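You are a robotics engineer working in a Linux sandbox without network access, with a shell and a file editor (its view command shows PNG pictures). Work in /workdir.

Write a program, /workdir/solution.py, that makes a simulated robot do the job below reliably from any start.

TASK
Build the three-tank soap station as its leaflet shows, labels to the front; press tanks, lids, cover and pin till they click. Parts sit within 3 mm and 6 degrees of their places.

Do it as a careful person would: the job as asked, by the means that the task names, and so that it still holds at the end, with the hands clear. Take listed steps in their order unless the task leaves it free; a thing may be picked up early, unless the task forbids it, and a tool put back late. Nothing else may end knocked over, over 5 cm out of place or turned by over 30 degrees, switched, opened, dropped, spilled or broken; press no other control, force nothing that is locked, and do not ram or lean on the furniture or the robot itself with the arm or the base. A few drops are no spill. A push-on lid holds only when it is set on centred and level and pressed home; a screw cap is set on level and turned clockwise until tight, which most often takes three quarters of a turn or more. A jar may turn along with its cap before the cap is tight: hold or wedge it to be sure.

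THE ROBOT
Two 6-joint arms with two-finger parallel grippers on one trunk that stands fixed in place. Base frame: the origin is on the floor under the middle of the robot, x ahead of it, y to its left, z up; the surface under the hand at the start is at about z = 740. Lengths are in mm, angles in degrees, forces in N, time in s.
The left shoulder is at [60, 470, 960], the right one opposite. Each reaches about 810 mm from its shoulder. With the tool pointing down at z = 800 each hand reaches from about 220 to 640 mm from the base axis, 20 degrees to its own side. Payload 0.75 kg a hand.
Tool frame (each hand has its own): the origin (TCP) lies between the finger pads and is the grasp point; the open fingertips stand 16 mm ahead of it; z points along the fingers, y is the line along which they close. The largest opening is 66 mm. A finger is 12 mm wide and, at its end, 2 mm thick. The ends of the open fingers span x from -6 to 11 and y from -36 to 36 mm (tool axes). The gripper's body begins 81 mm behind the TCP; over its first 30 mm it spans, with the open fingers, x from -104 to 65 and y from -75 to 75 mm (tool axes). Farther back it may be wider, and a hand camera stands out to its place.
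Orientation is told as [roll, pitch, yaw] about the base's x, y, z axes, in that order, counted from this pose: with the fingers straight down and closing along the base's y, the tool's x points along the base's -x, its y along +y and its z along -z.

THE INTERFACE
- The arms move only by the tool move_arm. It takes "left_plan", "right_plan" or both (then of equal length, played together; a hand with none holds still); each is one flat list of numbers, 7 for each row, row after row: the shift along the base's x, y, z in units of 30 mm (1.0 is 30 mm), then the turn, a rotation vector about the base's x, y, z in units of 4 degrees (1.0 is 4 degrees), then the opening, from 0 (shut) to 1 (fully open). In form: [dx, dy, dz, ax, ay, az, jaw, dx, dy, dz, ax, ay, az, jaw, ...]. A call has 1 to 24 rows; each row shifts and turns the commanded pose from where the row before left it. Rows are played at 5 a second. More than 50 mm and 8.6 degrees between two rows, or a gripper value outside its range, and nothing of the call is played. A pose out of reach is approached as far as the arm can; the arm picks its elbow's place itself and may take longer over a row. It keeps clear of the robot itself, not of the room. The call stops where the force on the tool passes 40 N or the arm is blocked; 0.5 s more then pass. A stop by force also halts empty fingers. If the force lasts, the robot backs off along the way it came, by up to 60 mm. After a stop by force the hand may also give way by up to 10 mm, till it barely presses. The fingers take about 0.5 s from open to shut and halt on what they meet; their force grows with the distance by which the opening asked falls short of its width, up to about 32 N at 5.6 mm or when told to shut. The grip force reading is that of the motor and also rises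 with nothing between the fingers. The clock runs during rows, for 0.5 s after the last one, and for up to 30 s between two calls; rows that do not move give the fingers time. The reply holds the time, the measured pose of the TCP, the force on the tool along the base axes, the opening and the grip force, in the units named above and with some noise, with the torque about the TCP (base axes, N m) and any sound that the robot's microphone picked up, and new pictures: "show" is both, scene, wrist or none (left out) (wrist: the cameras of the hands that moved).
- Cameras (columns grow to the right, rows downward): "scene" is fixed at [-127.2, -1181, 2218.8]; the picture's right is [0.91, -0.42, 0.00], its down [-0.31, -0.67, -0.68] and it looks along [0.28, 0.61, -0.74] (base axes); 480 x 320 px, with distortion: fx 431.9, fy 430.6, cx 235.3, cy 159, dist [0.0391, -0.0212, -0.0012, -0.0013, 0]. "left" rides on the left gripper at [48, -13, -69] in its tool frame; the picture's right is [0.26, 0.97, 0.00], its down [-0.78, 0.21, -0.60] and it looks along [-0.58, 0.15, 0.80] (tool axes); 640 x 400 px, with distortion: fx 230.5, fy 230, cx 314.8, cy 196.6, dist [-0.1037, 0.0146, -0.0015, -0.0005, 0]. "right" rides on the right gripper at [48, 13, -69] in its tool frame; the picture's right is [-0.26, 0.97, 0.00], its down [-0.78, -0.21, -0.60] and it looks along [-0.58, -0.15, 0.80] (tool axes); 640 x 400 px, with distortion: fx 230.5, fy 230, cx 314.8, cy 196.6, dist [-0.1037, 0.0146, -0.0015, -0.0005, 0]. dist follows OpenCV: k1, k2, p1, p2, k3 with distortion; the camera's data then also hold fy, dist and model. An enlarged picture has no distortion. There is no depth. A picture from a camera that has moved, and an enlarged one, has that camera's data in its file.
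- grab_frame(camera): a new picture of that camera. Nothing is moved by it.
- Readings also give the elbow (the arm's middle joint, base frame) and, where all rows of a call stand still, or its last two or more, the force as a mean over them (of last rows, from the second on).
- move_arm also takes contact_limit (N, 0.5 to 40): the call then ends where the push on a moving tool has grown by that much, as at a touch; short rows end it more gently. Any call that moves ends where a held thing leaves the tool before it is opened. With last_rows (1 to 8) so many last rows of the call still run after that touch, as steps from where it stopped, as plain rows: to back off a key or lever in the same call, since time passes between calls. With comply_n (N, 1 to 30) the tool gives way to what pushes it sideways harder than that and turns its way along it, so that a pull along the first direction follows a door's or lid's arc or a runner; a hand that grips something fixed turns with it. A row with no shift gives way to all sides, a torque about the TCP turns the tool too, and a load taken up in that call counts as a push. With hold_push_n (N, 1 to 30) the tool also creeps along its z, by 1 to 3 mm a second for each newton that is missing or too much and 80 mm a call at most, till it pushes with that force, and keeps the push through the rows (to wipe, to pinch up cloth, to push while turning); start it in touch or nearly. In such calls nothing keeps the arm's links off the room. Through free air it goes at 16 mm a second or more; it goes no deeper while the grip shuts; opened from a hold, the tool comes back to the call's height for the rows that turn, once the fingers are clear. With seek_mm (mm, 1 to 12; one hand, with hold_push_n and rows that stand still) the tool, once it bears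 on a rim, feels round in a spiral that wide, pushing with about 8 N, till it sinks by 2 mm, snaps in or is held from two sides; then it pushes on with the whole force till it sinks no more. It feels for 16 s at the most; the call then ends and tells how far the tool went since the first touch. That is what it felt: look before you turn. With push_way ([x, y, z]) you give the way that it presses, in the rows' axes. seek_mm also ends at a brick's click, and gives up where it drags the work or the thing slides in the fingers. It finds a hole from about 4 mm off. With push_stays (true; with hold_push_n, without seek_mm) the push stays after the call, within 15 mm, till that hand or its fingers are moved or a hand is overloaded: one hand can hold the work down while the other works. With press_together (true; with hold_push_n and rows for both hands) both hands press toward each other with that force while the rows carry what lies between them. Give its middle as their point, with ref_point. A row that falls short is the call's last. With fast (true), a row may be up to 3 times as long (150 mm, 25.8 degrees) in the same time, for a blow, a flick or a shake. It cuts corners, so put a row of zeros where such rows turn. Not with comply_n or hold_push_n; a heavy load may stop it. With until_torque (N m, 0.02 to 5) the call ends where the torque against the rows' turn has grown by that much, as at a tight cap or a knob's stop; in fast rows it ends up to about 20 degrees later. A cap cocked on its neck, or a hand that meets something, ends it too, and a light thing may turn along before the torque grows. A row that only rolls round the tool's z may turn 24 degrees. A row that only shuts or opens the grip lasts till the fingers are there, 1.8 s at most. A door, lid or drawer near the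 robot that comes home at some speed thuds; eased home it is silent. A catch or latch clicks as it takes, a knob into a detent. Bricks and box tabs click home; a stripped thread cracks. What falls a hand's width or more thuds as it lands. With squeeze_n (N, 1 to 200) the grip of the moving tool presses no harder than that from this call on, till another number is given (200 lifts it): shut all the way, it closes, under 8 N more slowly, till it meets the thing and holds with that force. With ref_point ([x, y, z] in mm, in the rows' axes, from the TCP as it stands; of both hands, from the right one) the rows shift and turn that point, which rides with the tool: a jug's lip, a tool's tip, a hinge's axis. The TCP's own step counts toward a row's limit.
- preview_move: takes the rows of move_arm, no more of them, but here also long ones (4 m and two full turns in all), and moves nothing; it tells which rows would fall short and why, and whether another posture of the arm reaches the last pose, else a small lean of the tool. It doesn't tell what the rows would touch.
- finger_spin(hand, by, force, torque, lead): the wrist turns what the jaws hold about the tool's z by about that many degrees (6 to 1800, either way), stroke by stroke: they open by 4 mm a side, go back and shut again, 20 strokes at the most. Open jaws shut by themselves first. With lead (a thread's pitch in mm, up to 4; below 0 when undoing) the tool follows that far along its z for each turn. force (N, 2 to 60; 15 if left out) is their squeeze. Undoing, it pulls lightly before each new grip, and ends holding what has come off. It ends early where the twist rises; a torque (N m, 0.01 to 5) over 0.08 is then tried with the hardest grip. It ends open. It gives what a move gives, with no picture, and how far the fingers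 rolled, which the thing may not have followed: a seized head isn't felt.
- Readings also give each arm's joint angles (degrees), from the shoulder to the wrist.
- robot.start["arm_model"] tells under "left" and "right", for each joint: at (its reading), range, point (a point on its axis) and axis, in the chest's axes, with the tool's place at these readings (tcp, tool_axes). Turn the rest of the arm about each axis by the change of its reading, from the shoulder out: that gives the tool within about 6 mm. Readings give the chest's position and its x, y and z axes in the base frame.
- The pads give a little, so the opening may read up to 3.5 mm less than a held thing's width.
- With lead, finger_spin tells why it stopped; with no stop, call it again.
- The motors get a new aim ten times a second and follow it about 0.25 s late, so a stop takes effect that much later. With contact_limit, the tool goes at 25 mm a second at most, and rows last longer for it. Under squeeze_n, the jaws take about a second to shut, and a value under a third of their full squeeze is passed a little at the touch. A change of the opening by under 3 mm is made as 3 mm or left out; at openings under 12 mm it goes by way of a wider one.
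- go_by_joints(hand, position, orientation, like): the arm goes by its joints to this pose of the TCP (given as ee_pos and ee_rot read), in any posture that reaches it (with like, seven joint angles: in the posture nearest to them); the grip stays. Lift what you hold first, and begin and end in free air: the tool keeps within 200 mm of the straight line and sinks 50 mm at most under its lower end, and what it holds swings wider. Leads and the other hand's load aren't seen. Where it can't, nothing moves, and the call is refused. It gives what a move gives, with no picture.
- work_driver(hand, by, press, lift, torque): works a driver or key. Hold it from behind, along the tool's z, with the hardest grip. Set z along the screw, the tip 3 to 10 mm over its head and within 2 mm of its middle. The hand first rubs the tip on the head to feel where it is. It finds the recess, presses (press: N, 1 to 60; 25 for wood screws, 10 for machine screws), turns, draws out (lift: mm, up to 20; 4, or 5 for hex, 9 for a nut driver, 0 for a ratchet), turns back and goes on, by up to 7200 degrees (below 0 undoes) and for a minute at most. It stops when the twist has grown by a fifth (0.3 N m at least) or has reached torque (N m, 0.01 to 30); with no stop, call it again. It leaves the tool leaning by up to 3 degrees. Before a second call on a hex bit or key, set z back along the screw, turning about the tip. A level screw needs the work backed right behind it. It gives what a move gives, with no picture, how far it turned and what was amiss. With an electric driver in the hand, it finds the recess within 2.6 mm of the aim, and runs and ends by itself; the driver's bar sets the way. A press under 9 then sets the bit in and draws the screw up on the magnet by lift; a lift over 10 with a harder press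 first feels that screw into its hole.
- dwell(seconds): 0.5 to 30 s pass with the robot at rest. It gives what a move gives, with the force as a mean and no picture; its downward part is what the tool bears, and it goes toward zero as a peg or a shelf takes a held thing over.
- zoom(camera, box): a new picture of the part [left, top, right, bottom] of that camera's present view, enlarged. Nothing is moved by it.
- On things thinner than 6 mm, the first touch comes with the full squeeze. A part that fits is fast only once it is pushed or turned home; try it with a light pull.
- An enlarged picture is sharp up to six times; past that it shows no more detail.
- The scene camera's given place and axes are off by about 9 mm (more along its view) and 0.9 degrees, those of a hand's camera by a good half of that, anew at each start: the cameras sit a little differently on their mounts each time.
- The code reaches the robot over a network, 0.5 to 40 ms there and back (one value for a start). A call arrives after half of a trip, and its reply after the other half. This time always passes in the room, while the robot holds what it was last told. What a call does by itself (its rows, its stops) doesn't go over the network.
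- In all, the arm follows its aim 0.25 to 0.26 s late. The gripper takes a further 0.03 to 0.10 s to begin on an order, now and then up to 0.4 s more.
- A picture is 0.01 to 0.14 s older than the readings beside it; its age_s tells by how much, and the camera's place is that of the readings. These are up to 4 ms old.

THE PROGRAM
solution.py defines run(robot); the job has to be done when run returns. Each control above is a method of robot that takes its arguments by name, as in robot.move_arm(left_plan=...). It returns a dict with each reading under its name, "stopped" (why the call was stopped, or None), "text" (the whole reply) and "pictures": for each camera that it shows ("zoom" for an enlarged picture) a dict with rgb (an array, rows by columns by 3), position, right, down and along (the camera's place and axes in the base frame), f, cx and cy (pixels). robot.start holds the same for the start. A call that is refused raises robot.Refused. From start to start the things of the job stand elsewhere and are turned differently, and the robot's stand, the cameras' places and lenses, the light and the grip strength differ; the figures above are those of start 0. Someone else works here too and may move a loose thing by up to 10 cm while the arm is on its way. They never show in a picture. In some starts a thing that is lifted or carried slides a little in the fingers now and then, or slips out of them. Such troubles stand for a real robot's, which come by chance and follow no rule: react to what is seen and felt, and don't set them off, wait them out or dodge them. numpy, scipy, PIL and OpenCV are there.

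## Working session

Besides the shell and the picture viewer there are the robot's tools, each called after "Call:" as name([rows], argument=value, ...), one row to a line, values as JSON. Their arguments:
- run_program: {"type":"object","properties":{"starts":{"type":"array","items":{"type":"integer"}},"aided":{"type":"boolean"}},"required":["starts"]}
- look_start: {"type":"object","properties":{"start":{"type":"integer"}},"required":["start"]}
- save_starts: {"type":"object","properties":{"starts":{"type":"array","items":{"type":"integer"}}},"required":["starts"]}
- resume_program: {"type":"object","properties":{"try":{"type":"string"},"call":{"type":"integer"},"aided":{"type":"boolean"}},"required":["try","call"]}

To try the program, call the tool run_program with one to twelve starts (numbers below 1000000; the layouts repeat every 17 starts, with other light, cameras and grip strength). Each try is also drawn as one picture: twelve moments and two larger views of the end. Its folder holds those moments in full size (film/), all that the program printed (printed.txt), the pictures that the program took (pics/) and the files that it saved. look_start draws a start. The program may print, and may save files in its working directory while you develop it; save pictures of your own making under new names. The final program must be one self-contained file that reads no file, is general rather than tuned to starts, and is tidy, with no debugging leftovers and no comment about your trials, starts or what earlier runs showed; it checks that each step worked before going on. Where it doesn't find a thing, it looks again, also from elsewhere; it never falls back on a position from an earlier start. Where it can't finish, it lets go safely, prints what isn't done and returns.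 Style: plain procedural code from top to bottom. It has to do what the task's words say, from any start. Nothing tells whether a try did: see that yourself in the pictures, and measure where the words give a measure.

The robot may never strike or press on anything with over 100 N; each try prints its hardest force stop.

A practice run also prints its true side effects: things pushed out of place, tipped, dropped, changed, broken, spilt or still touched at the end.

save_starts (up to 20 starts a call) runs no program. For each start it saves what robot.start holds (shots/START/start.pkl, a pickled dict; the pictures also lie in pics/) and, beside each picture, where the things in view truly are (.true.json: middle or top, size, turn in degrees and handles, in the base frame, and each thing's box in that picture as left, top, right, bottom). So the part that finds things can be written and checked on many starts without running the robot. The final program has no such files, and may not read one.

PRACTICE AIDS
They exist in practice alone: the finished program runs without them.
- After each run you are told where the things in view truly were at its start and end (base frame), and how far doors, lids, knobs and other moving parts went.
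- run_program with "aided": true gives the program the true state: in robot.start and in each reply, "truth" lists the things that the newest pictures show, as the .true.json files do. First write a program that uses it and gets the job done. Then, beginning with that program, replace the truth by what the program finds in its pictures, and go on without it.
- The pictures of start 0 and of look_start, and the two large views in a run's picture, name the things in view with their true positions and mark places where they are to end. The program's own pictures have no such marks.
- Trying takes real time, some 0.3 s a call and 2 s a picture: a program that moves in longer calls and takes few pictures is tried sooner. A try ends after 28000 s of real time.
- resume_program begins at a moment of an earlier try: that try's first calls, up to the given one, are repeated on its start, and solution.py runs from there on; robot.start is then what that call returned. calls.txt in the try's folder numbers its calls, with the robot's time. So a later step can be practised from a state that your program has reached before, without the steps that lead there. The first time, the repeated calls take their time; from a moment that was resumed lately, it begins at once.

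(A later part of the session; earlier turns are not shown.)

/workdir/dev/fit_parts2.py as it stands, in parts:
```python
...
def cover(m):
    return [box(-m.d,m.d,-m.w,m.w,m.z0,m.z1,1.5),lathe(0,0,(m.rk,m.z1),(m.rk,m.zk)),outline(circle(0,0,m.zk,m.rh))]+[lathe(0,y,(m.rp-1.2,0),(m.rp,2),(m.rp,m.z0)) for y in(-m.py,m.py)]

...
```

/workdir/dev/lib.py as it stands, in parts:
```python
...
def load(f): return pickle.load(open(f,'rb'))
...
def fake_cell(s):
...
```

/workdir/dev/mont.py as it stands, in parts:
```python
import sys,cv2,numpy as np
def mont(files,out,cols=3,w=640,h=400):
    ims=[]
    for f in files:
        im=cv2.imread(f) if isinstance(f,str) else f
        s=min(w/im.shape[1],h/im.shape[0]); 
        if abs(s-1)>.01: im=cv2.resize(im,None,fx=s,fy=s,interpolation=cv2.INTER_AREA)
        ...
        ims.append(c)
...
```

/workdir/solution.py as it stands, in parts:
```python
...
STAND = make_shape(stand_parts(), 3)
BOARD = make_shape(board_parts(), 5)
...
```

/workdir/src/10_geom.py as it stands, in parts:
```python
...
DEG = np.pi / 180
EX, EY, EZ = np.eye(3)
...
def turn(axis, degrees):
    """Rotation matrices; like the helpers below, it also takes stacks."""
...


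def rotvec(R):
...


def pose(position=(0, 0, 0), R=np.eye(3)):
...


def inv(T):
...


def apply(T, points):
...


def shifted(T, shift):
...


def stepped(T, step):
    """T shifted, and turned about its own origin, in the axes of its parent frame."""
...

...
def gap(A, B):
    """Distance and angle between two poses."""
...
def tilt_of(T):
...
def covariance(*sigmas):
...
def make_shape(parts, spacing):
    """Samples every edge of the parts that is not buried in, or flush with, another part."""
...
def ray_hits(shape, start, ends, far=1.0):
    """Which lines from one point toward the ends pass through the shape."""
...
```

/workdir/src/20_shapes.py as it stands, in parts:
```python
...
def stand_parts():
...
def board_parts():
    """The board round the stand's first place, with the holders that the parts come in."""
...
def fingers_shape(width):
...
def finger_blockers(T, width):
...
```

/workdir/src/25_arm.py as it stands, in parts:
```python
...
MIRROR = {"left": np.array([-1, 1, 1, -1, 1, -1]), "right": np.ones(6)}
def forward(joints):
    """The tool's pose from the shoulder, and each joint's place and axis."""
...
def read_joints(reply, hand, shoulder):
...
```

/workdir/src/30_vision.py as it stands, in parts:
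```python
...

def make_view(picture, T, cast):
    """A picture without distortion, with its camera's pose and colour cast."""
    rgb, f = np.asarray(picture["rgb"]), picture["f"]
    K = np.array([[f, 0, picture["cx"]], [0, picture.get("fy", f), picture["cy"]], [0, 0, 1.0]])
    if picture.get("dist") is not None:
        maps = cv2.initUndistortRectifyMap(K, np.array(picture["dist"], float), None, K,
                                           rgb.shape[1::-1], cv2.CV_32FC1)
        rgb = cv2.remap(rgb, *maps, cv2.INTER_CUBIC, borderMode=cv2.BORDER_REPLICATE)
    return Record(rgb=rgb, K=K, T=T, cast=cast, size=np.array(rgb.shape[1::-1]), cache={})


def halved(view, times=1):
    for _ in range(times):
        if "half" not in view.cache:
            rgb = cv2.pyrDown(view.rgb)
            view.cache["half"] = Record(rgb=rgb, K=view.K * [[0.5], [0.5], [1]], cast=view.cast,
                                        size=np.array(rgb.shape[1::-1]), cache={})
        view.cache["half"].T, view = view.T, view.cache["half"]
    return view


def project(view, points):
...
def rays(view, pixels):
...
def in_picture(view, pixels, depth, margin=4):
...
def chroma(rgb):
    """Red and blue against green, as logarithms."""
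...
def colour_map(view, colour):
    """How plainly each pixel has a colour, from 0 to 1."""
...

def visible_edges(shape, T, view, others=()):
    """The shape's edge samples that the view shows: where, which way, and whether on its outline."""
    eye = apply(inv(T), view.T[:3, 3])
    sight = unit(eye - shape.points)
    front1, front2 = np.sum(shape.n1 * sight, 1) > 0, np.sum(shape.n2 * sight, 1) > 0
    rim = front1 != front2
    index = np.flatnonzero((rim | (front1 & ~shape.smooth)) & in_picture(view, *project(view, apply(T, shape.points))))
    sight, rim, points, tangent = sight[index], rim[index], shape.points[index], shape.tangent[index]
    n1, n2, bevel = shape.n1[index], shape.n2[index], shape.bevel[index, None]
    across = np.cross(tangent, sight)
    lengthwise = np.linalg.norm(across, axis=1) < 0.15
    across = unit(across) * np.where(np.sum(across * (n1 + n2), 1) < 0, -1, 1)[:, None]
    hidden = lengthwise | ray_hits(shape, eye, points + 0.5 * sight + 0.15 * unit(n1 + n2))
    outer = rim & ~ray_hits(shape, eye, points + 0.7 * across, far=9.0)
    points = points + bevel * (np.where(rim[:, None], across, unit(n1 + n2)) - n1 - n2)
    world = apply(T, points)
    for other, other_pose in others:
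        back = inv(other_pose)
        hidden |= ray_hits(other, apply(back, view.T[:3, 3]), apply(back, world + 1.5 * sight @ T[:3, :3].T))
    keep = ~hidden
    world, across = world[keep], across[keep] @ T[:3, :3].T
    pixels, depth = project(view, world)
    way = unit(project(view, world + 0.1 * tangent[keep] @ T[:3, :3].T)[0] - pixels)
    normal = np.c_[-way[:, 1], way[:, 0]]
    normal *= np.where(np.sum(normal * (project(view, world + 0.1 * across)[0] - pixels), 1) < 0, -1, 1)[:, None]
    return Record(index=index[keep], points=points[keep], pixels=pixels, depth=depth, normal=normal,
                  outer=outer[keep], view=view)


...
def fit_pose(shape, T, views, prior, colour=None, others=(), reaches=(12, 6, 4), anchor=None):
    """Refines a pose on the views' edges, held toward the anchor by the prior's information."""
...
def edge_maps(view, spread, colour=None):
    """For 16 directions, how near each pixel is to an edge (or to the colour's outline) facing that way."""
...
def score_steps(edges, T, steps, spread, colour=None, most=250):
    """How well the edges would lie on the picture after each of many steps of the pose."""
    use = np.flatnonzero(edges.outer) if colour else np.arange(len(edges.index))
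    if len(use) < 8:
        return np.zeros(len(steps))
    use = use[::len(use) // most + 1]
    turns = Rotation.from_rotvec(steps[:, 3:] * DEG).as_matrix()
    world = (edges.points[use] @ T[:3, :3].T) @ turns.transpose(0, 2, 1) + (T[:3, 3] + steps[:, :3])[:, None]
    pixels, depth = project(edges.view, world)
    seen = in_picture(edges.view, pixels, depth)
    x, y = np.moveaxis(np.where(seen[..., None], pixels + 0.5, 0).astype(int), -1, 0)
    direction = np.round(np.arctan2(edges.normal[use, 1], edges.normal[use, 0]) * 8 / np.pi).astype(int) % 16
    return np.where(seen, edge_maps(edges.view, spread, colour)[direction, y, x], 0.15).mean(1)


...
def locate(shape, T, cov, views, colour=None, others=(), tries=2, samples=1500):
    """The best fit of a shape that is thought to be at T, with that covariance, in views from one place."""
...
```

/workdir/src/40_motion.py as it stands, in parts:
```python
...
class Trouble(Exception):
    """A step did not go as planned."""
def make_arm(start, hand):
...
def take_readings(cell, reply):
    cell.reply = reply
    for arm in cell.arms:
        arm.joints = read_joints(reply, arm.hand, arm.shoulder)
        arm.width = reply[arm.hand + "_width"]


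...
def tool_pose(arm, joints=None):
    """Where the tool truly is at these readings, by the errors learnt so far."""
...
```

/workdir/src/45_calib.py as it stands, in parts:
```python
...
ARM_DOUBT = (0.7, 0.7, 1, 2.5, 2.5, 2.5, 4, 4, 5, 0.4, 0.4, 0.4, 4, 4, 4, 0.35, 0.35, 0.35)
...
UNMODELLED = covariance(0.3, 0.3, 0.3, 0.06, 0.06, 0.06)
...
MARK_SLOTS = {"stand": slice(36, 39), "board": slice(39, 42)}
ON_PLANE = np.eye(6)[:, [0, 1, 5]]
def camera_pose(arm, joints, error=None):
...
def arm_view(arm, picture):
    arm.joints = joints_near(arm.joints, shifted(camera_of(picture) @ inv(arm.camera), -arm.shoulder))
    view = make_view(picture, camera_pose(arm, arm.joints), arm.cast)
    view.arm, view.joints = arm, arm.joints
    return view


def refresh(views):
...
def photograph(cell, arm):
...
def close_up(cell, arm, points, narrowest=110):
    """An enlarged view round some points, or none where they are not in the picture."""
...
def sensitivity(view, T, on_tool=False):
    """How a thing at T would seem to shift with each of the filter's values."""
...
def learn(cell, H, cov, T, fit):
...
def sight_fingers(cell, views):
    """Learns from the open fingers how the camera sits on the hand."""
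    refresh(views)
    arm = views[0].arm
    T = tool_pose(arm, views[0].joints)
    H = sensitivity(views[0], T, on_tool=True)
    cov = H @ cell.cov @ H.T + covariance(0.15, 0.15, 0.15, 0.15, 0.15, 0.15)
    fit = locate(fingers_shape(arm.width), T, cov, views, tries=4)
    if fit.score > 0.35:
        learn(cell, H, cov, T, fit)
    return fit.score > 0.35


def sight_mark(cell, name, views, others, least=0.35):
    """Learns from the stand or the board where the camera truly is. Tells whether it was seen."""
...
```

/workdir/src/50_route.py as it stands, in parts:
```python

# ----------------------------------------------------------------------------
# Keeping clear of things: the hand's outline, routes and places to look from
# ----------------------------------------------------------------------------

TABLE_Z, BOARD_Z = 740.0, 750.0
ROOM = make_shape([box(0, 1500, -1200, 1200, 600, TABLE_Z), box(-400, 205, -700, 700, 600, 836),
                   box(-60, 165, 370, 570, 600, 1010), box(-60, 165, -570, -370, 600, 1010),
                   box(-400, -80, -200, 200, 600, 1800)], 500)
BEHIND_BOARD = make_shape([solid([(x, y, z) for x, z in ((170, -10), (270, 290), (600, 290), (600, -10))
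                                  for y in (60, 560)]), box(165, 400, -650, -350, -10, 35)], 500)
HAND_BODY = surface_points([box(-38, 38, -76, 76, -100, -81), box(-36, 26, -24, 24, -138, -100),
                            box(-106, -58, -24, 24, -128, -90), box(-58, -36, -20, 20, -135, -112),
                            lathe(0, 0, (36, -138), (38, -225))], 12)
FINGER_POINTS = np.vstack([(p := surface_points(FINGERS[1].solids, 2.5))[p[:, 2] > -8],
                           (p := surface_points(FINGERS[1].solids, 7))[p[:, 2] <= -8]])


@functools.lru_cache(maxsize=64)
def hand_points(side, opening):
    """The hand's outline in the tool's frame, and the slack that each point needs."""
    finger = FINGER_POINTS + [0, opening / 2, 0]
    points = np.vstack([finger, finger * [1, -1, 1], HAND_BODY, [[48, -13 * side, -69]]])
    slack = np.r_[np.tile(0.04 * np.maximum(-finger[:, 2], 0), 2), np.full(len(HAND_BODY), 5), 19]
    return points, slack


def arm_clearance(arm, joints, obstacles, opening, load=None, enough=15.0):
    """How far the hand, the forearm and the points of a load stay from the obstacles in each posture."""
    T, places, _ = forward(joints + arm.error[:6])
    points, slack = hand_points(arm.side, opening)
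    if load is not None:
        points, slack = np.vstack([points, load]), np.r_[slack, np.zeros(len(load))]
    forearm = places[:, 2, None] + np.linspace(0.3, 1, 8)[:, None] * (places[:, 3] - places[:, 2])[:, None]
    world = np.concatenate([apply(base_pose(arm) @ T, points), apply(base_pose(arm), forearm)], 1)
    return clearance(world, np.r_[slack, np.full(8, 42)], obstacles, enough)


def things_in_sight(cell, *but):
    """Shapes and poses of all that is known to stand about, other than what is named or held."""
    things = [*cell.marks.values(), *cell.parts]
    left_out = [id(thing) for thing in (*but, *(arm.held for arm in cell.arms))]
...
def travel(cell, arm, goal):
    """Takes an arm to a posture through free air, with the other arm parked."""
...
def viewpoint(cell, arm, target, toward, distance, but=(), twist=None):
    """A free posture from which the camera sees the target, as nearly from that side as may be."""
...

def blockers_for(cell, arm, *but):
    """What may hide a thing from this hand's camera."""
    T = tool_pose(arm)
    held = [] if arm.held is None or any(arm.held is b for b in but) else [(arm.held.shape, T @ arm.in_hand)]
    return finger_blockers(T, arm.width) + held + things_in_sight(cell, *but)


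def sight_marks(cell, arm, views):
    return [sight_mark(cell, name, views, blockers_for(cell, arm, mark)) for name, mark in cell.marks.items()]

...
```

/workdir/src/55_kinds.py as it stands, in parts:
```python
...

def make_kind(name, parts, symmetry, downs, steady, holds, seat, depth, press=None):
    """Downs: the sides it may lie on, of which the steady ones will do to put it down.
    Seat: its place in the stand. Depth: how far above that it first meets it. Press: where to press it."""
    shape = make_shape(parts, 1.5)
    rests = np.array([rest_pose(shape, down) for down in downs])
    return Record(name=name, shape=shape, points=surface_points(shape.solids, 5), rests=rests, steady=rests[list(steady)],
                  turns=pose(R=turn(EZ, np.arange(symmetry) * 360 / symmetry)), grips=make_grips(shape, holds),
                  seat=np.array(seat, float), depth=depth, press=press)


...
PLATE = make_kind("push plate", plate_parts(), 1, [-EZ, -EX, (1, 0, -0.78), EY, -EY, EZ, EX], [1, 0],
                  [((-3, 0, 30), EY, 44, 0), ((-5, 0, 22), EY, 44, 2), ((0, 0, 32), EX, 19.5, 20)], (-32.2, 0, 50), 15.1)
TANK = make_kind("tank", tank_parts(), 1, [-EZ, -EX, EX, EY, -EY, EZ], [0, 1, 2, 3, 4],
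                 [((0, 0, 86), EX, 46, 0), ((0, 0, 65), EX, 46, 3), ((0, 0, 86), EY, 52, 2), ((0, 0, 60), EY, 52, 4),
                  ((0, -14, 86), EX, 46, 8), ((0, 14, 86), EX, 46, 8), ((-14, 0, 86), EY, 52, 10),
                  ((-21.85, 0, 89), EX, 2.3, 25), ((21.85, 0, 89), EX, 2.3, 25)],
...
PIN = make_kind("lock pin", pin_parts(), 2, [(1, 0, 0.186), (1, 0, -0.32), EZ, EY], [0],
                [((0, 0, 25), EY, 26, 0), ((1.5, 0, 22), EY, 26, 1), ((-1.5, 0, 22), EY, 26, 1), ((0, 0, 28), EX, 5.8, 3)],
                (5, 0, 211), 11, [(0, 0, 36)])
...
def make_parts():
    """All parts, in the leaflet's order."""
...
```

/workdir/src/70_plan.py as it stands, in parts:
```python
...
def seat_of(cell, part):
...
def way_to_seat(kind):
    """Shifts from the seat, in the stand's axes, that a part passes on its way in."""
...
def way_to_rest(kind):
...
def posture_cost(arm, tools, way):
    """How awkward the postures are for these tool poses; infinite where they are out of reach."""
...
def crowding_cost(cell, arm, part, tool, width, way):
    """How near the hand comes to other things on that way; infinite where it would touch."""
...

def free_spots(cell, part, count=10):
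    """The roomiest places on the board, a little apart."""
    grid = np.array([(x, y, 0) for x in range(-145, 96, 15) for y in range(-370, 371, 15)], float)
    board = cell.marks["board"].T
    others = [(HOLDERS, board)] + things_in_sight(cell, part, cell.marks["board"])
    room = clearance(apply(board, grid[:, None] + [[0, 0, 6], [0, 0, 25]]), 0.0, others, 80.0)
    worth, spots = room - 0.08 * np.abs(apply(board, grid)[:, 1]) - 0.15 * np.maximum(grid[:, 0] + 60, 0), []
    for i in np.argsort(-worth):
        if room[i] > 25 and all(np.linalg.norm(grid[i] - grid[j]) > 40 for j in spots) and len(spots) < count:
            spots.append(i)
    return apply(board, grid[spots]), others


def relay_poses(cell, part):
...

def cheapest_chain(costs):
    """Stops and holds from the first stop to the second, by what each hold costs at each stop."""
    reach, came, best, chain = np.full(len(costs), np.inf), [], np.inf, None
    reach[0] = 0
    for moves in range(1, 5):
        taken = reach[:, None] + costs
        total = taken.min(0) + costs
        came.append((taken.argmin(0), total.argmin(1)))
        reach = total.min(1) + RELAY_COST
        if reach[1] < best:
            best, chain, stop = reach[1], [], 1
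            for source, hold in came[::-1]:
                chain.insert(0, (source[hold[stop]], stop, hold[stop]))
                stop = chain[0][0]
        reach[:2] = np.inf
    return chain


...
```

```bash
cd /workdir && cat > dev/t_plan2.py <<'E'
exec(open('/workdir/dev/lib.py').read())
def feas(cell,p,T,way):
    out=[]
    for arm in cell.arms:
        tools=(T@p.kind.turns)[:,None]@p.kind.grips.T; c=posture_cost(arm,tools,way); ok=np.argwhere(np.isfinite(c)); good=[]
        for s,g in ok:
            if np.isfinite(crowding_cost(cell,arm,p,tools[s,g],p.kind.grips.width[g],way)): good.append('%d/%d'%(p.kind.grips.width[g],np.arccos(-tools[s,g,2,2])/DEG+.5))
        out.append('%s ik %d free %d %s'%(arm.hand,len(ok),len(good),' '.join(sorted(set(good)))))
    return ' | '.join(out)
for s,i in ((1,0),(4,0),(15,0),(4,4),(3,8),(3,11),(0,14),(1,14)):
    cell=fake_cell(s)
    for p in cell.parts[:i]: p.T=seat_of(cell,p)
    p=cell.parts[i]; print(s,p.name,p.T[:3,3]); print('  start',feas(cell,p,p.T,way_to_rest(p.kind))); print('  goal',feas(cell,p,seat_of(cell,p),way_to_seat(p.kind)))
    print('  spots',len(relay_poses(cell,p)),free_spots(cell,p)[0][:,:2].round().tolist())
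E
python3 dev/t_plan2.py
```

```text
1 drip pan [571.65 240.   750.  ]
  start left ik 24 free 13 2/0 29/0 29/10 29/20 | right ik 0 free 0 
  goal left ik 4 free 2 29/40 29/50 | right ik 21 free 7 29/10 29/20 29/30 29/40 29/50 29/60
  spots 6 [[365.0, -15.0], [350.0, -60.0], [380.0, -90.0], [395.0, -45.0], [545.0, 150.0], [395.0, 15.0], [560.0, 195.0], [395.0, -135.0], [590.0, 150.0], [350.0, 30.0]]
4 drip pan [571.65 140.   750.  ]
  start left ik 20 free 9 2/0 29/0 29/10 29/20 29/30 | right ik 0 free 0 
  goal left ik 0 free 0  | right ik 28 free 6 29/10 29/20 29/30 29/40 29/50
  spots 6 [[350.0, -40.0], [380.0, -70.0], [560.0, 80.0], [590.0, 50.0], [560.0, 125.0], [395.0, -115.0], [575.0, 170.0], [410.0, -40.0], [575.0, 215.0], [380.0, -10.0]]
15 drip pan [621.65 190.   750.  ]
  start left ik 20 free 10 2/0 29/0 29/10 29/20 29/30 | right ik 0 free 0 
  goal left ik 0 free 0  | right ik 20 free 10 29/10 29/20 29/30 29/40 29/50 29/60
  spots 22 [[565.0, 85.0], [565.0, 130.0], [610.0, 100.0], [565.0, 175.0], [610.0, 145.0], [580.0, 220.0], [610.0, 190.0], [400.0, -50.0], [580.0, 265.0], [625.0, 235.0]]
4 green push plate [457.44  24.42 759.8 ]
  start left ik 0 free 0  | right ik 25 free 0 
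  goal left ik 10 free 0  | right ik 71 free 5 44/40 44/50 44/60
  spots 360 [[350.0, -40.0], [515.0, 35.0], [380.0, -70.0], [545.0, 65.0], [575.0, 35.0], [560.0, 110.0], [590.0, 80.0], [575.0, 155.0], [500.0, 80.0], [575.0, 200.0]]
3 lotion tank [ 580.46 -156.15  773.  ]
  start left ik 0 free 0  | right ik 20 free 0 
  goal left ik 82 free 1 46/40 | right ik 82 free 1 46/40
  spots 709 [[400.0, 5.0], [400.0, -40.0], [400.0, 50.0], [565.0, 185.0], [430.0, -70.0], [565.0, 230.0], [610.0, 200.0], [565.0, 275.0], [610.0, 245.0], [565.0, 320.0]]
3 lotion lid [ 519. -386.  750.]
  start left ik 0 free 0  | right ik 290 free 202 46/0 46/10 46/20 46/30 46/40 52/0 52/10 52/20 52/30 52/40 52/50 52/60
  goal left ik 142 free 4 46/50 | right ik 142 free 4 46/50
  spots 240 [[400.0, 5.0], [400.0, -40.0], [400.0, 50.0], [520.0, -280.0], [550.0, -250.0], [565.0, 185.0], [430.0, -70.0], [520.0, -325.0], [565.0, 230.0], [610.0, -190.0]]
0 lock pin [ 410.61 -239.36  759.44]
  start left ik 0 free 0  | right ik 192 free 0 
  goal left ik 122 free 92 26/100 26/110 26/50 26/60 26/70 26/80 26/90 5/40 5/50 5/60 5/70 | right ik 178 free 136 26/100 26/110 26/20 26/30 26/40 26/50 26/60 26/70 26/80 26/90 5/20 5/30 5/40 5/50 5/60 5/70
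  spots 120 [[300.0, 0.0], [300.0, 45.0], [300.0, -45.0], [300.0, -90.0], [345.0, 30.0], [420.0, -240.0], [465.0, 135.0], [420.0, -285.0], [465.0, 180.0], [510.0, 150.0]]
1 lock pin [ 304.57 -380.85  743.32]
  start left ik 0 free 0  | right ik 210 free 0 
  goal left ik 90 free 70 26/100 26/60 26/70 26/80 26/90 5/50 5/60 5/70 | right ik 174 free 120 26/100 26/110 26/30 26/40 26/50 26/60 26/70 26/80 26/90 5/30 5/40 5/50 5/60 5/70
  spots 120 [[350.0, 0.0], [350.0, 45.0], [350.0, -45.0], [350.0, -90.0], [395.0, 30.0], [470.0, -240.0], [515.0, 135.0], [470.0, -285.0], [515.0, 180.0], [560.0, 150.0]]
```

```bash
cd /workdir && python3 - <<'E'
def sub(f,a,b,n=1):
    s=open(f).read(); assert a in s,(f,a); open(f,'w').write(s.replace(a,b))
V='src/30_vision.py'
sub(V,'''def make_view(picture, T, cast):
    """A picture without distortion, with its camera's pose and colour cast."""''','''def make_view(picture, T, cast, fingers):
    """A picture without distortion, with its camera's pose and colour cast, and the fingers before it."""''')
sub(V,"return Record(rgb=rgb, K=K, T=T, cast=cast, size","return Record(rgb=rgb, K=K, T=T, cast=cast, fingers=fingers, size")
sub(V,"cast=view.cast,\n","cast=view.cast, fingers=view.fingers,\n")
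sub(V,'''    for other, other_pose in others:
        back = inv(other_pose)
        hidden |= ray_hits(other, apply(back, view.T[:3, 3]), apply(back, world + 1.5 * sight @ T[:3, :3].T))
    keep = ~hidden
''','''    keep = ~hidden & ~behind(view, world + 1.5 * sight @ T[:3, :3].T, others)
''')
sub(V,'''def visible_edges(shape''','''def behind(view, points, others):
    """Which points the fingers or other things hide from the camera."""
    eye, hidden = view.T[:3, 3], np.zeros(len(points), bool)
    for shape, T in [(finger, view.T @ T) for finger, T in view.fingers] + list(others):
        lines, middle = points - eye, apply(T, shape.centre) - eye
        share = np.clip(lines @ middle / np.sum(lines * lines, 1), 0, 1)
        near = (np.linalg.norm(lines * share[:, None] - middle, axis=1) < shape.radius) & ~hidden
        if near.any():
            back = inv(T)
            hidden[near] = ray_hits(shape, apply(back, eye), apply(back, points[near]))
    return hidden


def visible_edges(shape''')
sub(V,'''    return np.where(seen, edge_maps(edges.view, spread, colour)[direction, y, x], 0.15).mean(1)''','''    return np.where(seen, edge_maps(edges.view, spread, colour)[direction, y, x], 0.15).mean(1)''')
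C='src/45_calib.py'
sub(C,'''    view = make_view(picture, camera_pose(arm, arm.joints), arm.cast)
''','''    fingers = finger_blockers(inv(stepped(arm.camera, arm.error[12:])), arm.width)
    view = make_view(picture, camera_pose(arm, arm.joints), arm.cast, fingers)
''')
sub(C,'''    fit = locate(fingers_shape(arm.width), T, cov, views, tries=4)
''','''    bare = [Record(**{**vars(view), "fingers": [], "cache": {}}) for view in views]
    fit = locate(fingers_shape(arm.width), T, cov, bare, tries=4)
''')
R='src/50_route.py'
s=open(R).read(); a=s.index('def blockers_for'); 
s=s[:a]+'''def blockers_for(cell, arm, *but):
    """What may hide a thing from this hand's camera."""
    held = [] if arm.held is None or any(arm.held is b for b in but) else [(arm.held.shape, tool_pose(arm) @ arm.in_hand)]
    return held + things_in_sight(cell, *but)


def sight_marks(cell, arm, views):
    return [sight_mark(cell, name, views, blockers_for(cell, arm, mark)) for name, mark in cell.marks.items()]
'''
open(R,'w').write(s)
sub(R,"np.full(len(HAND_BODY), 5)","np.full(len(HAND_BODY), 4)")
K='src/55_kinds.py'
sub(K,'''[((0, 0, 25), EY, 26, 0), ((1.5, 0, 22), EY, 26, 1), ((-1.5, 0, 22), EY, 26, 1), ((0, 0, 28), EX, 5.8, 3)],''','''[((x, 0, 21), EY, 26, 4 * abs(x)) for x in (-4, -2.5, -1, 1, 2.5, 4)] + [((0, 0, 28), EX, 5.8, 3)],''')
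sub(K,'''[((-3, 0, 30), EY, 44, 0), ((-5, 0, 22), EY, 44, 2), ((0, 0, 32), EX, 19.5, 20)]''','''[((0, 0, 32), EY, 44, 2), ((-4, 0, 30), EY, 44, 0), ((-5, 0, 22), EY, 44, 2), ((0, 0, 32), EX, 19.5, 20),
                   ((-5, 15, 20), EX, 9.3, 25), ((-5, -15, 20), EX, 9.3, 25)]''')
sub(K,'''((0, 0, 60), EY, 52, 4),
''','''((0, 0, 55), EY, 52, 4),
                  ((0, 0, 20), EX, 46, 12), ((0, 0, 20), EY, 52, 12),
''')
sub(K,"return Record(name=name, shape=shape, points","return Record(name=name, shape=shape, sketch=make_shape(parts, 4), points")
P='src/70_plan.py'
s=open(P).read(); a=s.index('def free_spots'); b=s.index('def cheapest_chain')
s=s[:a]+'''def room_map(cell, part):
    """For the board in cells of 3 mm, how far the nearest other thing is."""
    free, back = np.ones((320, 140), np.uint8), inv(cell.marks["board"].T)
    for shape, T in [(HOLDERS, cell.marks["board"].T)] + things_in_sight(cell, part, cell.marks["board"]):
        for piece in shape.solids:
            cells = apply(back @ T, piece.points)[:, :2] / 3 + [75, 160]
            cv2.fillConvexPoly(free, cv2.convexHull(np.round(cells).astype(np.int32)), 0)
    return 3 * cv2.distanceTransform(free, cv2.DIST_L2, 5)


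def relay_poses(cell, part, each=7):
    """Roomy places on the board to put a part down, in each of its steady poses and turned every way."""
    room, board, poses = room_map(cell, part), cell.marks["board"].T, []
    grid = np.array([(x, y, 0) for x in range(-168, 120, 9) for y in range(-390, 391, 9)], float)
    remote = 0.08 * np.abs(apply(board, grid)[:, 1]) + 0.15 * np.maximum(grid[:, 0] + 60, 0)
    for rest in part.kind.steady:
        for T in pose(R=turn(EZ, np.arange(0, 360, 20))) @ rest:
            points = apply(T, part.kind.points)[:, :2]
            cells = np.unique(np.round(points / 9) * 3, axis=0) + grid[:, None, :2] / 3 + [75, 160]
            free = room[np.clip(cells[..., 1], 0, 319).astype(int), np.clip(cells[..., 0], 0, 139).astype(int)].min(1)
            borne = np.all((grid[:, :2] + 0.6 * points.min(0) - 12 > BOARD.low[:2])
                           & (grid[:, :2] + 0.6 * points.max(0) + 12 < BOARD.high[:2]), 1)
            worth = np.where(borne & (free > 8), np.minimum(free, 45) - remote, -np.inf)
            for _ in range(each):
                if np.isfinite(worth.max()):
                    spot = grid[worth.argmax()]
                    poses.append(board @ shifted(T, spot))
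                    worth[np.linalg.norm(grid - spot, axis=1) < 45] = -np.inf
    return np.array(poses).reshape(-1, 4, 4)


'''+s[b:]
open(P,'w').write(s)
open('src/60_find.py','w').write('''

# ----------------------------------------------------------------------------
# Finding the board, the stand and the parts
# ----------------------------------------------------------------------------

KIT = make_shape(stand_parts() + board_parts(), 5)
GROUND = np.stack(np.meshgrid(np.arange(-230, 181, 4.0), np.arange(-560, 561, 4.0), [-3.0, 6, 20, 42], indexing="ij"), -1)


def wake(robot):
    """Sets up the state, learns how the cameras sit and parks both arms."""
    middle = pose((500, 0, BOARD_Z))
    cell = Record(robot=robot, arms=[make_arm(robot.start, hand) for hand in ("left", "right")], parts=make_parts(),
                  marks={"stand": Record(shape=STAND, T=middle), "board": Record(shape=BOARD, T=middle)},
                  cov=covariance(*ARM_DOUBT, *ARM_DOUBT, *[0] * 6), heard="")
    for arm in cell.arms:
        sight_fingers(cell, [arm_view(arm, robot.start["pictures"][arm.hand])])
        arm.aim = forward(arm.parked)[0]
        angles = Rotation.from_matrix(arm.aim[:3, :3] @ np.diag([-1.0, 1, -1])).as_euler("xyz", degrees=True)
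        take_readings(cell, robot.go_by_joints(hand=arm.hand, position=(arm.aim[:3, 3] + arm.shoulder).tolist(),
                                               orientation=angles.tolist(),
                                               like=np.insert(arm.parked * MIRROR[arm.hand], 2, 0).tolist()))
    return cell


def search_kit(cell, view):
    """The best fit of board and stand anywhere on the table."""
    fits = []
    for x, y in itertools.product((420, 500, 580), (-200, -120, -40, 40, 120)):
        T = pose((x, y, BOARD_Z))
        H = sensitivity(view, T)
        fits.append(locate(KIT, T, H @ cell.cov @ H.T + covariance(30, 30, 0.5, 0.1, 0.1, 3), [view], samples=4000))
    return max(fits, key=lambda fit: (fit.score - 0.3) * fit.count)


def find_kit(cell):
    """Looks down on the table from on high till board and stand are seen."""
    for y, arm in itertools.product((-40, 60, -140), cell.arms[::-1]):
        posture = viewpoint(cell, arm, np.array([470, y, 800.0]), (-0.5, 0.35 * arm.side, 1), 420, cell.marks.values(), 0)
        if posture is None:
            continue
        travel(cell, arm, posture)
        view = photograph(cell, arm)
        fit = search_kit(cell, view)
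        note("kit", fit.score, fit.count, fit.T[:3, 3])
        if fit.score > 0.42 and fit.count > 200:
            for mark in cell.marks.values():
                mark.T = pose((*fit.T[:2, 3], BOARD_Z), turn(EZ, rotvec(fit.T[:3, :3])[2]))
            cell.cov[36:, 36:] = np.tile(covariance(30, 30, 5), (2, 2)) + covariance(*(1.5, 1.5, 0.5) * 2)
            H = sensitivity(view, cell.marks["board"].T)
            H[:, MARK_SLOTS["board"]] = ON_PLANE
            learn(cell, H, H @ cell.cov @ H.T + UNMODELLED, cell.marks["board"].T, fit)
            return
    raise Trouble("the stand is nowhere to be seen")


def silhouette(view, things, grow=0):
    """The pixels that things cover."""
    mask = np.zeros(view.size[::-1], np.uint8)
    for shape, T in things:
        for piece in shape.solids:
            pixels, depth = project(view, apply(T, piece.points))
            if np.sum(depth > 3) > 2:
                corners = np.clip(pixels[depth > 3], -9000, 9000).round().astype(np.int32)
                cv2.fillConvexPoly(mask, cv2.convexHull(corners), 1)
    return cv2.dilate(mask, np.ones((2 * grow + 1,) * 2, np.uint8)) > 0


def board_mask(cell, view):
    """The pixels whose lines of sight end on the board."""
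    lines = rays(view, np.stack(np.meshgrid(*map(np.arange, view.size)), -1))
    reach = (BOARD_Z - view.T[2, 3]) / np.minimum(lines[..., 2:], -1e-3)
    ends = apply(inv(cell.marks["board"].T), view.T[:3, 3] + reach * lines)[..., :2]
    return np.all((ends > BOARD.low[:2] + 2) & (ends < BOARD.high[:2] - 2), -1)


def finger_mask(view):
    return silhouette(view, [(finger, view.T @ T) for finger, T in view.fingers], 4)


def balance_colours(cell, views):
    """Learns a camera's colour cast from the brown of the board."""
    browns = [chroma(view.rgb)[board_mask(cell, view) & ~finger_mask(view) & (view.rgb[..., 1] > 50)] for view in views]
    views[0].arm.cast[:] = np.median(np.vstack(browns), axis=0) - (0.13, -0.135)
    for view in views:
        view.cache.clear()


def mark_odd(cell, view):
    """Adds to a view's colours where something grey, black or white stands out from board or table."""
    light = cv2.GaussianBlur(np.log(view.rgb[..., 1] + np.float32(10)), (0, 0), 1.0)
    table = cv2.morphologyEx(light, cv2.MORPH_CLOSE, np.ones((35, 35), np.uint8))
    busy = cv2.morphologyEx(light, cv2.MORPH_GRADIENT, np.ones((7, 7), np.uint8))
    on_board = board_mask(cell, view) | silhouette(view, [(HOLDERS, cell.marks["board"].T)])
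    apart = cv2.erode(np.clip(2.5 * np.maximum(table - light, busy) - 0.5, 0, 1), np.ones((3, 3), np.uint8))
    view.cache["odd"] = colour_map(view, "grey") * np.where(on_board, 1, apart)


def likely_places(cell, views, colour, count):
    """Where on the table the views agree on a colour that no known thing accounts for, with the patches' sizes."""
    points = apply(cell.marks["board"].T, GROUND.reshape(-1, 3))
    known = things_in_sight(cell, cell.marks["board"]) + [(HOLDERS, cell.marks["board"].T)] * (colour == "amber")
    total, seen = np.zeros((2, len(points)))
    for view in views:
        pixels, depth = project(view, points)
        inside = np.flatnonzero(in_picture(view, pixels, depth))
        x, y = np.round(pixels[inside]).astype(int).T
        clear = ~(finger_mask(view) | silhouette(view, known, 1))[y, x]
        total[inside] += clear * colour_map(view, colour)[y, x]
        seen[inside] += np.where(clear, 1, 0.1)
    share = (total / (seen + 0.7)).reshape(GROUND.shape[:3])
    flat, places = cv2.GaussianBlur(share.max(2), (0, 0), 1.5), []
    while len(places) < count and flat.max() > 0.3:
        peak = np.unravel_index(flat.argmax(), flat.shape)
        patches = cv2.connectedComponents((flat > 0.62 * flat[peak]).astype(np.uint8))[1]
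        patch = patches == patches[peak]
        middle = GROUND[patch][:, 1].mean(0)
        if colour == "odd" and patch.sum() < 400:
            patch &= np.linalg.norm(GROUND[:, :, 1] - GROUND[peak][1], axis=-1) < 22
            middle = GROUND[patch][:, 1].mean(0)
        places.append((apply(cell.marks["board"].T, middle), 16 * patch.sum()))
        flat[cv2.dilate(patch.astype(np.uint8), np.ones((7, 7), np.uint8)) > 0] = 0
    return places


def ways_to_lie(cell, kind, place):
    """The part's resting poses round a place, turned every way."""
    local = apply(inv(cell.marks["board"].T), place)[:2]
    inside = min(np.min(local - BOARD.low[:2]), np.min(BOARD.high[:2] - local))
    heights = [BOARD_Z + 1] * int(inside > -12) + [TABLE_Z] * int(inside < 8)
    poses = []
    for rest, height in itertools.product(kind.rests, heights):
        span = 360 / len(kind.turns) if abs(rest[2, 2]) > 0.99 else 360
        poses += list(pose((*place[:2], height), turn(EZ, np.arange(0, span, 18))) @ rest)
    return poses


def scaled(view, place, pixels_per_mm):
    """The view halved till it has about that scale at a place."""
    scale = view.K[0, 0] / np.linalg.norm(place - view.T[:3, 3])
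    return halved(view, int(max(np.log2(scale / pixels_per_mm) + 0.5, 0)))


def same_pose(kind, A, B, shift=6.0, angle=20.0):
    middles = apply(A, kind.shape.centre), apply(B, kind.shape.centre)
    return np.linalg.norm(middles[0] - middles[1]) < shift and gap(A @ kind.turns, B)[1].min() < angle


def rough_poses(kind, colour, guesses, views, others, reach, count):
    """The few of the guesses, shifted a little, whose outlines best match the views."""
    shifts = np.arange(-reach, reach + 1, reach / 5)
    steps = np.array([(x, y, 0, 0, 0, yaw) for x in shifts for y in shifts for yaw in (-6, 0, 6)])
    rated = []
    for T in guesses:
        middle = pose(apply(T, kind.shape.centre), T[:3, :3])
        scores = 0
        for view in views:
            edges = visible_edges(kind.sketch, T, view, others)
            edges.points = edges.points - kind.shape.centre
            scores = scores + (score_steps(edges, middle, steps, 2, colour, 50) - 0.15) * np.sqrt(edges.outer.sum())
        rated.append((scores.max(), stepped(middle, steps[scores.argmax()]) @ pose(-kind.shape.centre)))
    poses = []
    for _, T in sorted(rated, key=lambda entry: -entry[0]):
        if len(poses) < count and not any(same_pose(kind, T, other) for other in poses):
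            poses.append(T)
    return poses


def about_middle(kind, T, *sigmas):
    """The covariance of a pose whose middle shifts and turns by that much."""
    lever = np.eye(6)
    lever[:3, 3:] = np.cross(np.eye(3), T[:3, 3] - apply(T, kind.shape.centre)).T * DEG
    return lever @ covariance(*sigmas) @ lever.T


def guess_part(cell, part, place, views):
    """How well, and in what pose, a part would account for a patch in the wide views."""
    kind, colour, others = part.kind, part.colour or "odd", things_in_sight(cell, part)
    probes = place + np.array(list(itertools.product((-15, 15), (-15, 15), (5, 25))))

    def clearness(view):
        return np.sum(in_picture(view, *project(view, probes)) & ~behind(view, probes, others)) / (
            150 + np.linalg.norm(place - view.T[:3, 3]))

    views, fits = sorted(views, key=clearness)[-4:], []
    for T in rough_poses(kind, colour, ways_to_lie(cell, kind, place), views[1:], others, 10 + kind.shape.radius / 6, 5):
        prior = np.linalg.inv(about_middle(kind, T, 5, 5, 1.5, 3, 3, 8))
        fits.append(fit_pose(kind.sketch, T, views, prior, part.colour, others, (5, 4, 3)))
    return max(fits, key=lambda fit: fit.score - 3 / np.sqrt(fit.count + 1))


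def find_parts(cell, views):
    """Gives the parts that have no pose the patches that suit them best."""
    for view in views:
        mark_odd(cell, view)
    for family in (("green",), ("blue",), ("amber", "orange"), ("red",), (None,)):
        fits = {}
        while missing := {p.kind.name: p for p in cell.parts if p.T is None and p.colour in family}:
            offers = []
            for place, area in likely_places(cell, views, family[0] or "odd", 4 if family[0] else 10):
                for part in missing.values():
                    if part.kind.area[0] < area < part.kind.area[1]:
                        key = next((k for k in fits if k[0] == part.kind.name and np.linalg.norm(k[1:] - place) < 7),
                                   (part.kind.name, *place))
                        if key not in fits:
                            fits[key] = guess_part(cell, part, place, views)
                            note(part.name, place, area, round(fits[key].score, 2), fits[key].count, round(tilt_of(fits[key].T)))
                        offers.append((fits[key].score - 3 / np.sqrt(fits[key].count + 1), part, key))
            worth, part, key = max(offers, key=lambda offer: offer[0], default=(0, None, None))
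            if worth < 0.08:
                break
            part.T, fits[key].score = fits[key].T, 0


def look_over(cell, arm, y, toward, twist):
    """A wide view of a stretch of the board, from which the arm's errors are learnt too."""
    posture = viewpoint(cell, arm, apply(cell.marks["board"].T, (-30, y, 20)), toward, 340, [cell.marks["stand"]], twist)
    if posture is None:
        return []
    travel(cell, arm, posture)
    views = [photograph(cell, arm)]
    sight_marks(cell, arm, views)
    return views


def survey(cell):
    views = []
    for arm in cell.arms[::-1]:
        own = []
        for y, toward, twist in ((90, (-0.5, 0.5, 1), 0), (200, (-0.7, 0, 1), -70), (300, (0, 0, 1), 70),
                                 (330, (-0.6, 0.6, 1), 0), (260, (0.1, 0.7, 1), -110), (150, (-1, 0.5, 0.8), 110)):
            own += look_over(cell, arm, y * arm.side, np.multiply(toward, (1, arm.side, 1)), twist * arm.side)
            if len(own) in (1, 4) and arm.held is None:
                sight_fingers(cell, close_up(cell, arm, apply(tool_pose(arm), [(0, -45, 16), (0, 45, 16), (0, 0, -15)])))
        refresh(own)
        balance_colours(cell, own)
        views += own
    refresh(views)
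    return views
''')
sub(K,"def make_kind(name, parts, symmetry,","def make_kind(name, parts, area, symmetry,")
sub(K,"seat=np.array(seat, float), depth=depth, press=press)","area=area, seat=np.array(seat, float), depth=depth, press=press)")
for n,a in (('pan',(5000,60000)),('pump',(100,5000)),('plate',(250,5000)),('tank',(1300,15000)),('lid',(700,7000)),('cover',(4000,50000)),('pin',(100,3000))):
    sub(K,f"{n}_parts(), ",f"{n}_parts(), {a}, ")
sub('src/40_motion.py',"    cell.reply = reply\n","    cell.heard += reply[\"text\"]\n")
E
cat > dev/t_survey.py <<'E'
def run(robot):
    cell=wake(robot); find_kit(cell); views=survey(cell)
    pickle.dump((cell.arms,{k:m.T for k,m in cell.marks.items()},cell.cov,pack(views)),open('data.pkl','wb'))
    print([m.T[:2,3] for m in cell.marks.values()], [a.cast for a in cell.arms], len(views))
E
cat > dev/dbg.py <<'E'
LOG=open('log.txt','w')
def note(*a): print(*a,file=LOG,flush=True)
def pack(views): return [Record(jpg=cv2.imencode('.png',v.rgb)[1],K=v.K,hand=v.arm.hand,joints=v.joints,size=v.size,width=v.arm.width) for v in views]
E
cat >> dev/lib.py <<'E'
def unpack_views(A,vs):
    return [Record(rgb=cv2.imdecode(v.jpg,1),K=v.K,size=v.size,arm=A[v.hand],joints=v.joints,cast=A[v.hand].cast,fingers=finger_blockers(inv(stepped(A[v.hand].camera,A[v.hand].error[12:])),v.width),T=camera_pose(A[v.hand],v.joints),cache={}) for v in vs]
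def survey_cell(run):
    arms,marks,cov,vs=load(run+'/data.pkl')
    cell=Record(arms=arms,marks={k:Record(shape=STAND if k=='stand' else BOARD,T=T) for k,T in marks.items()},cov=cov,parts=make_parts())
    return cell,unpack_views({a.hand:a for a in arms},vs)
E
python3 dev/build.py dev/dbg.py dev/t_survey.py; cat > dev/v5.py <<'E'
exec(open('/workdir/dev/lib.py').read())
for s in (1,3,4,9,11,12):
    st=load(f'shots/{s}/start.pkl'); cell=fake_cell(s); cell.cov=covariance(*ARM_DOUBT,*ARM_DOUBT,*[0]*6); arm=cell.arms[1]; arm.joints=read_joints(st,'right',arm.shoulder)
    v=arm_view(arm,st['pictures']['right']); sight_fingers(cell,[v]); refresh([v]); t=time.time(); f=search_kit(cell,v); print(s,f.score,f.count,f.T[:3,3],cell.marks['stand'].T[:3,3],time.time()-t)
E
python3 dev/v5.py
```

```text
1465 lines
1 0.4944440830294558 1156 [491.17 -43.98 751.69] [495. -50. 750.] 5.085535764694214
3 0.33690160961539106 571 [571.49 165.95 764.72] [545.   0. 750.] 4.433900356292725
4 0.5177255230730207 1163 [ 505.51 -145.01  754.38] [ 495. -150.  750.] 3.812580108642578
9 0.37666565960500203 138 [373.92 -54.83 699.86] [545. -50. 750.] 2.5301668643951416
11 0.4456620594451642 1956 [ 467.61 -111.06  759.4 ] [ 445. -100.  750.] 5.172462224960327
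12 0.45757148783063556 1652 [ 501.91 -137.73  756.6 ] [ 495. -150.  750.] 4.739650726318359
```

Call:
run_program(starts=[1,3,4,9])

```text
start 1: the program ran to its end; ended at 87 s after 38 calls; force stops 0; side effects: none; picture: runs/014_start1/film.png
truly, at the start (base frame, mm): drip pan middle [559.0, 240.0, 758.0], turned -90.0 degrees; pump unit middle [401.0, 326.0, 776.0], turned -14.0 degrees; green push plate middle [416.0, 68.0, 768.0], turned -16.0 degrees; pump unit middle [345.0, 230.0, 778.0], turned -90.0 degrees; orange push plate middle [469.0, 291.0, 768.0], turned 148.0 degrees; pump unit middle [380.0, 143.0, 776.0], turned 62.0 degrees; blue push plate middle [461.0, 203.0, 768.0], turned 77.0 degrees; soap tank middle [590.0, -420.0, 799.0], turned -90.0 degrees; soap lid middle [475.0, -330.0, 758.0], turned -90.0 degrees; lotion tank middle [590.0, -240.0, 799.0], turned -90.0 degrees; lotion lid middle [475.0, -420.0, 758.0], turned -90.0 degrees; gel tank middle [590.0, -330.0, 799.0], turned -90.0 degrees; gel lid middle [519.0, -224.0, 758.0], turned 39.0 degrees; top cover middle [365.0, -330.0, 772.0], turned -90.0 degrees; lock pin middle [296.0, -366.0, 748.0], turned 30.0 degrees; tank stand middle [495.0, -50.0, 850.0], turned -90.0 degrees
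truly, at the end (base frame, mm): drip pan middle [559.0, 240.0, 758.0], turned -90.0 degrees; pump unit middle [401.0, 326.0, 776.0], turned -14.0 degrees; green push plate middle [416.0, 68.0, 768.0], turned -16.0 degrees; pump unit middle [345.0, 230.0, 778.0], turned -90.0 degrees; orange push plate middle [469.0, 291.0, 768.0], turned 148.0 degrees; pump unit middle [380.0, 143.0, 776.0], turned 62.0 degrees; blue push plate middle [461.0, 203.0, 768.0], turned 77.0 degrees; soap tank middle [590.0, -420.0, 799.0], turned -90.0 degrees; soap lid middle [475.0, -330.0, 758.0], turned -90.0 degrees; lotion tank middle [590.0, -240.0, 799.0], turned -90.0 degrees; lotion lid middle [475.0, -420.0, 758.0], turned -90.0 degrees; gel tank middle [590.0, -330.0, 799.0], turned -90.0 degrees; gel lid middle [519.0, -224.0, 758.0], turned 39.0 degrees; top cover middle [365.0, -330.0, 772.0], turned -90.0 degrees; lock pin middle [296.0, -366.0, 748.0], turned 30.0 degrees; dispenser board middle [470.0, -50.0, 762.0], turned -90.0 degrees
[array([488.99, -49.93]), array([489.12, -50.31])] [array([ 0.1 , -0.18], dtype=float32), array([-0.03, -0.1 ], dtype=float32)] 12

start 3: the program ran to its end; ended at 86 s after 39 calls; force stops 0; side effects: none; picture: runs/014_start3/film.png
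truly, at the start (base frame, mm): drip pan middle [609.0, 290.0, 758.0], turned -90.0 degrees; pump unit middle [436.0, 357.0, 776.0], turned 126.0 degrees; green push plate middle [542.0, 159.0, 768.0], turned -79.0 degrees; pump unit middle [449.0, 295.0, 776.0], turned 178.0 degrees; orange push plate middle [483.0, 360.0, 772.0], turned -90.0 degrees; pump unit middle [457.0, 220.0, 763.0], turned -124.0 degrees; blue push plate middle [370.0, 403.0, 768.0], turned -148.0 degrees; soap tank middle [640.0, -370.0, 799.0], turned -90.0 degrees; soap lid middle [534.0, -271.0, 758.0], turned -40.0 degrees; lotion tank middle [628.0, -168.0, 773.0], turned 76.0 degrees; lotion lid middle [519.0, -386.0, 758.0], turned 151.0 degrees; gel tank middle [640.0, -280.0, 799.0], turned -90.0 degrees; gel lid middle [490.0, -165.0, 758.0], turned 34.0 degrees; top cover middle [415.0, -280.0, 772.0], turned -90.0 degrees; lock pin middle [440.0, 115.0, 756.0], turned 52.0 degrees; tank stand middle [545.0, 0.0, 850.0], turned -90.0 degrees
truly, at the end (base frame, mm): drip pan middle [609.0, 290.0, 758.0], turned -90.0 degrees; pump unit middle [436.0, 357.0, 776.0], turned 126.0 degrees; green push plate middle [542.0, 159.0, 768.0], turned -79.0 degrees; pump unit middle [449.0, 295.0, 776.0], turned 178.0 degrees; orange push plate middle [483.0, 360.0, 772.0], turned -90.0 degrees; pump unit middle [457.0, 220.0, 763.0], turned -124.0 degrees; blue push plate middle [370.0, 403.0, 768.0], turned -148.0 degrees; soap tank middle [640.0, -370.0, 799.0], turned -90.0 degrees; soap lid middle [534.0, -271.0, 758.0], turned -40.0 degrees; lotion tank middle [628.0, -168.0, 773.0], turned 76.0 degrees; lotion lid middle [519.0, -386.0, 758.0], turned 151.0 degrees; gel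 tank middle [640.0, -280.0, 799.0], turned -90.0 degrees; gel lid middle [490.0, -165.0, 758.0], turned 34.0 degrees; top cover middle [415.0, -280.0, 772.0], turned -90.0 degrees; lock pin middle [440.0, 115.0, 756.0], turned 52.0 degrees; dispenser board middle [520.0, 0.0, 762.0], turned -90.0 degrees
[array([538.46,  -1.95]), array([538.45,  -2.47])] [array([ 0.06, -0.09], dtype=float32), array([ 0.01, -0.13], dtype=float32)] 12

start 4: the program ran to its end; ended at 91 s after 39 calls; force stops 0; side effects: none; picture: runs/014_start4/film.png
truly, at the start (base frame, mm): drip pan middle [559.0, 140.0, 758.0], turned -90.0 degrees; pump unit middle [345.0, 205.0, 778.0], turned -90.0 degrees; green push plate middle [472.0, 35.0, 760.0], turned 126.0 degrees; pump unit middle [345.0, 130.0, 778.0], turned -90.0 degrees; orange push plate middle [474.0, 168.0, 768.0], turned 82.0 degrees; pump unit middle [407.0, 138.0, 776.0], turned -59.0 degrees; blue push plate middle [401.0, 289.0, 750.0], turned 75.0 degrees; soap tank middle [590.0, -520.0, 799.0], turned -90.0 degrees; soap lid middle [475.0, -430.0, 758.0], turned -90.0 degrees; lotion tank middle [575.0, -315.0, 773.0], turned -58.0 degrees; lotion lid middle [468.0, -500.0, 758.0], turned 12.0 degrees; gel tank middle [590.0, -430.0, 799.0], turned -90.0 degrees; gel lid middle [299.0, -148.0, 755.0], turned 100.0 degrees; top cover middle [370.0, -456.0, 772.0], turned -78.0 degrees; lock pin middle [375.0, -210.0, 756.0], turned 45.0 degrees; tank stand middle [495.0, -150.0, 850.0], turned -90.0 degrees
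truly, at the end (base frame, mm): drip pan middle [559.0, 140.0, 758.0], turned -90.0 degrees; pump unit middle [345.0, 205.0, 778.0], turned -90.0 degrees; green push plate middle [472.0, 35.0, 760.0], turned 126.0 degrees; pump unit middle [345.0, 130.0, 778.0], turned -90.0 degrees; orange push plate middle [474.0, 168.0, 768.0], turned 82.0 degrees; pump unit middle [407.0, 138.0, 776.0], turned -59.0 degrees; blue push plate middle [401.0, 289.0, 750.0], turned 75.0 degrees; soap tank middle [590.0, -520.0, 799.0], turned -90.0 degrees; soap lid middle [475.0, -430.0, 758.0], turned -90.0 degrees; lotion tank middle [575.0, -315.0, 773.0], turned -58.0 degrees; lotion lid middle [468.0, -500.0, 758.0], turned 12.0 degrees; gel tank middle [590.0, -430.0, 799.0], turned -90.0 degrees; gel lid middle [299.0, -148.0, 755.0], turned 100.0 degrees; top cover middle [370.0, -456.0, 772.0], turned -78.0 degrees; lock pin middle [375.0, -210.0, 756.0], turned 45.0 degrees; dispenser board middle [470.0, -150.0, 762.0], turned -90.0 degrees
[array([ 495.74, -151.71]), array([ 495.5 , -151.83])] [array([ 0.01, -0.11], dtype=float32), array([-0.01, -0.08], dtype=float32)] 12

start 9: the program ran to its end; ended at 107 s after 44 calls; force stops 0; side effects: none; picture: runs/014_start9/film.png
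truly, at the start (base frame, mm): drip pan middle [609.0, 240.0, 758.0], turned -90.0 degrees; pump unit middle [450.0, 291.0, 776.0], turned 49.0 degrees; green push plate middle [475.0, 101.0, 768.0], turned -15.0 degrees; pump unit middle [395.0, 230.0, 778.0], turned -90.0 degrees; orange push plate middle [515.0, 318.0, 768.0], turned 52.0 degrees; pump unit middle [383.0, 352.0, 776.0], turned -44.0 degrees; blue push plate middle [524.0, 168.0, 768.0], turned 16.0 degrees; soap tank middle [640.0, -420.0, 799.0], turned -90.0 degrees; soap lid middle [525.0, -330.0, 758.0], turned -90.0 degrees; lotion tank middle [624.0, -195.0, 773.0], turned -3.0 degrees; lotion lid middle [559.0, -412.0, 758.0], turned -170.0 degrees; gel tank middle [640.0, -330.0, 799.0], turned -90.0 degrees; gel lid middle [356.0, -344.0, 758.0], turned -101.0 degrees; top cover middle [445.0, -416.0, 768.0], turned -87.0 degrees; lock pin middle [562.0, -182.0, 756.0], turned 172.0 degrees; tank stand middle [545.0, -50.0, 850.0], turned -90.0 degrees
truly, at the end (base frame, mm): drip pan middle [609.0, 240.0, 758.0], turned -90.0 degrees; pump unit middle [450.0, 291.0, 776.0], turned 49.0 degrees; green push plate middle [475.0, 101.0, 768.0], turned -15.0 degrees; pump unit middle [395.0, 230.0, 778.0], turned -90.0 degrees; orange push plate middle [515.0, 318.0, 768.0], turned 52.0 degrees; pump unit middle [383.0, 352.0, 776.0], turned -44.0 degrees; blue push plate middle [524.0, 168.0, 768.0], turned 16.0 degrees; soap tank middle [640.0, -420.0, 799.0], turned -90.0 degrees; soap lid middle [525.0, -330.0, 758.0], turned -90.0 degrees; lotion tank middle [624.0, -195.0, 773.0], turned -3.0 degrees; lotion lid middle [559.0, -412.0, 758.0], turned -170.0 degrees; gel tank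 middle [640.0, -330.0, 799.0], turned -90.0 degrees; gel lid middle [356.0, -344.0, 758.0], turned -101.0 degrees; top cover middle [445.0, -416.0, 768.0], turned -87.0 degrees; lock pin middle [562.0, -182.0, 756.0], turned 172.0 degrees; dispenser board middle [520.0, -50.0, 762.0], turned -90.0 degrees
[array([541.83, -45.66]), array([541.51, -45.39])] [array([-0.03, -0.07], dtype=float32), array([ 0.02, -0.1 ], dtype=float32)] 12
```

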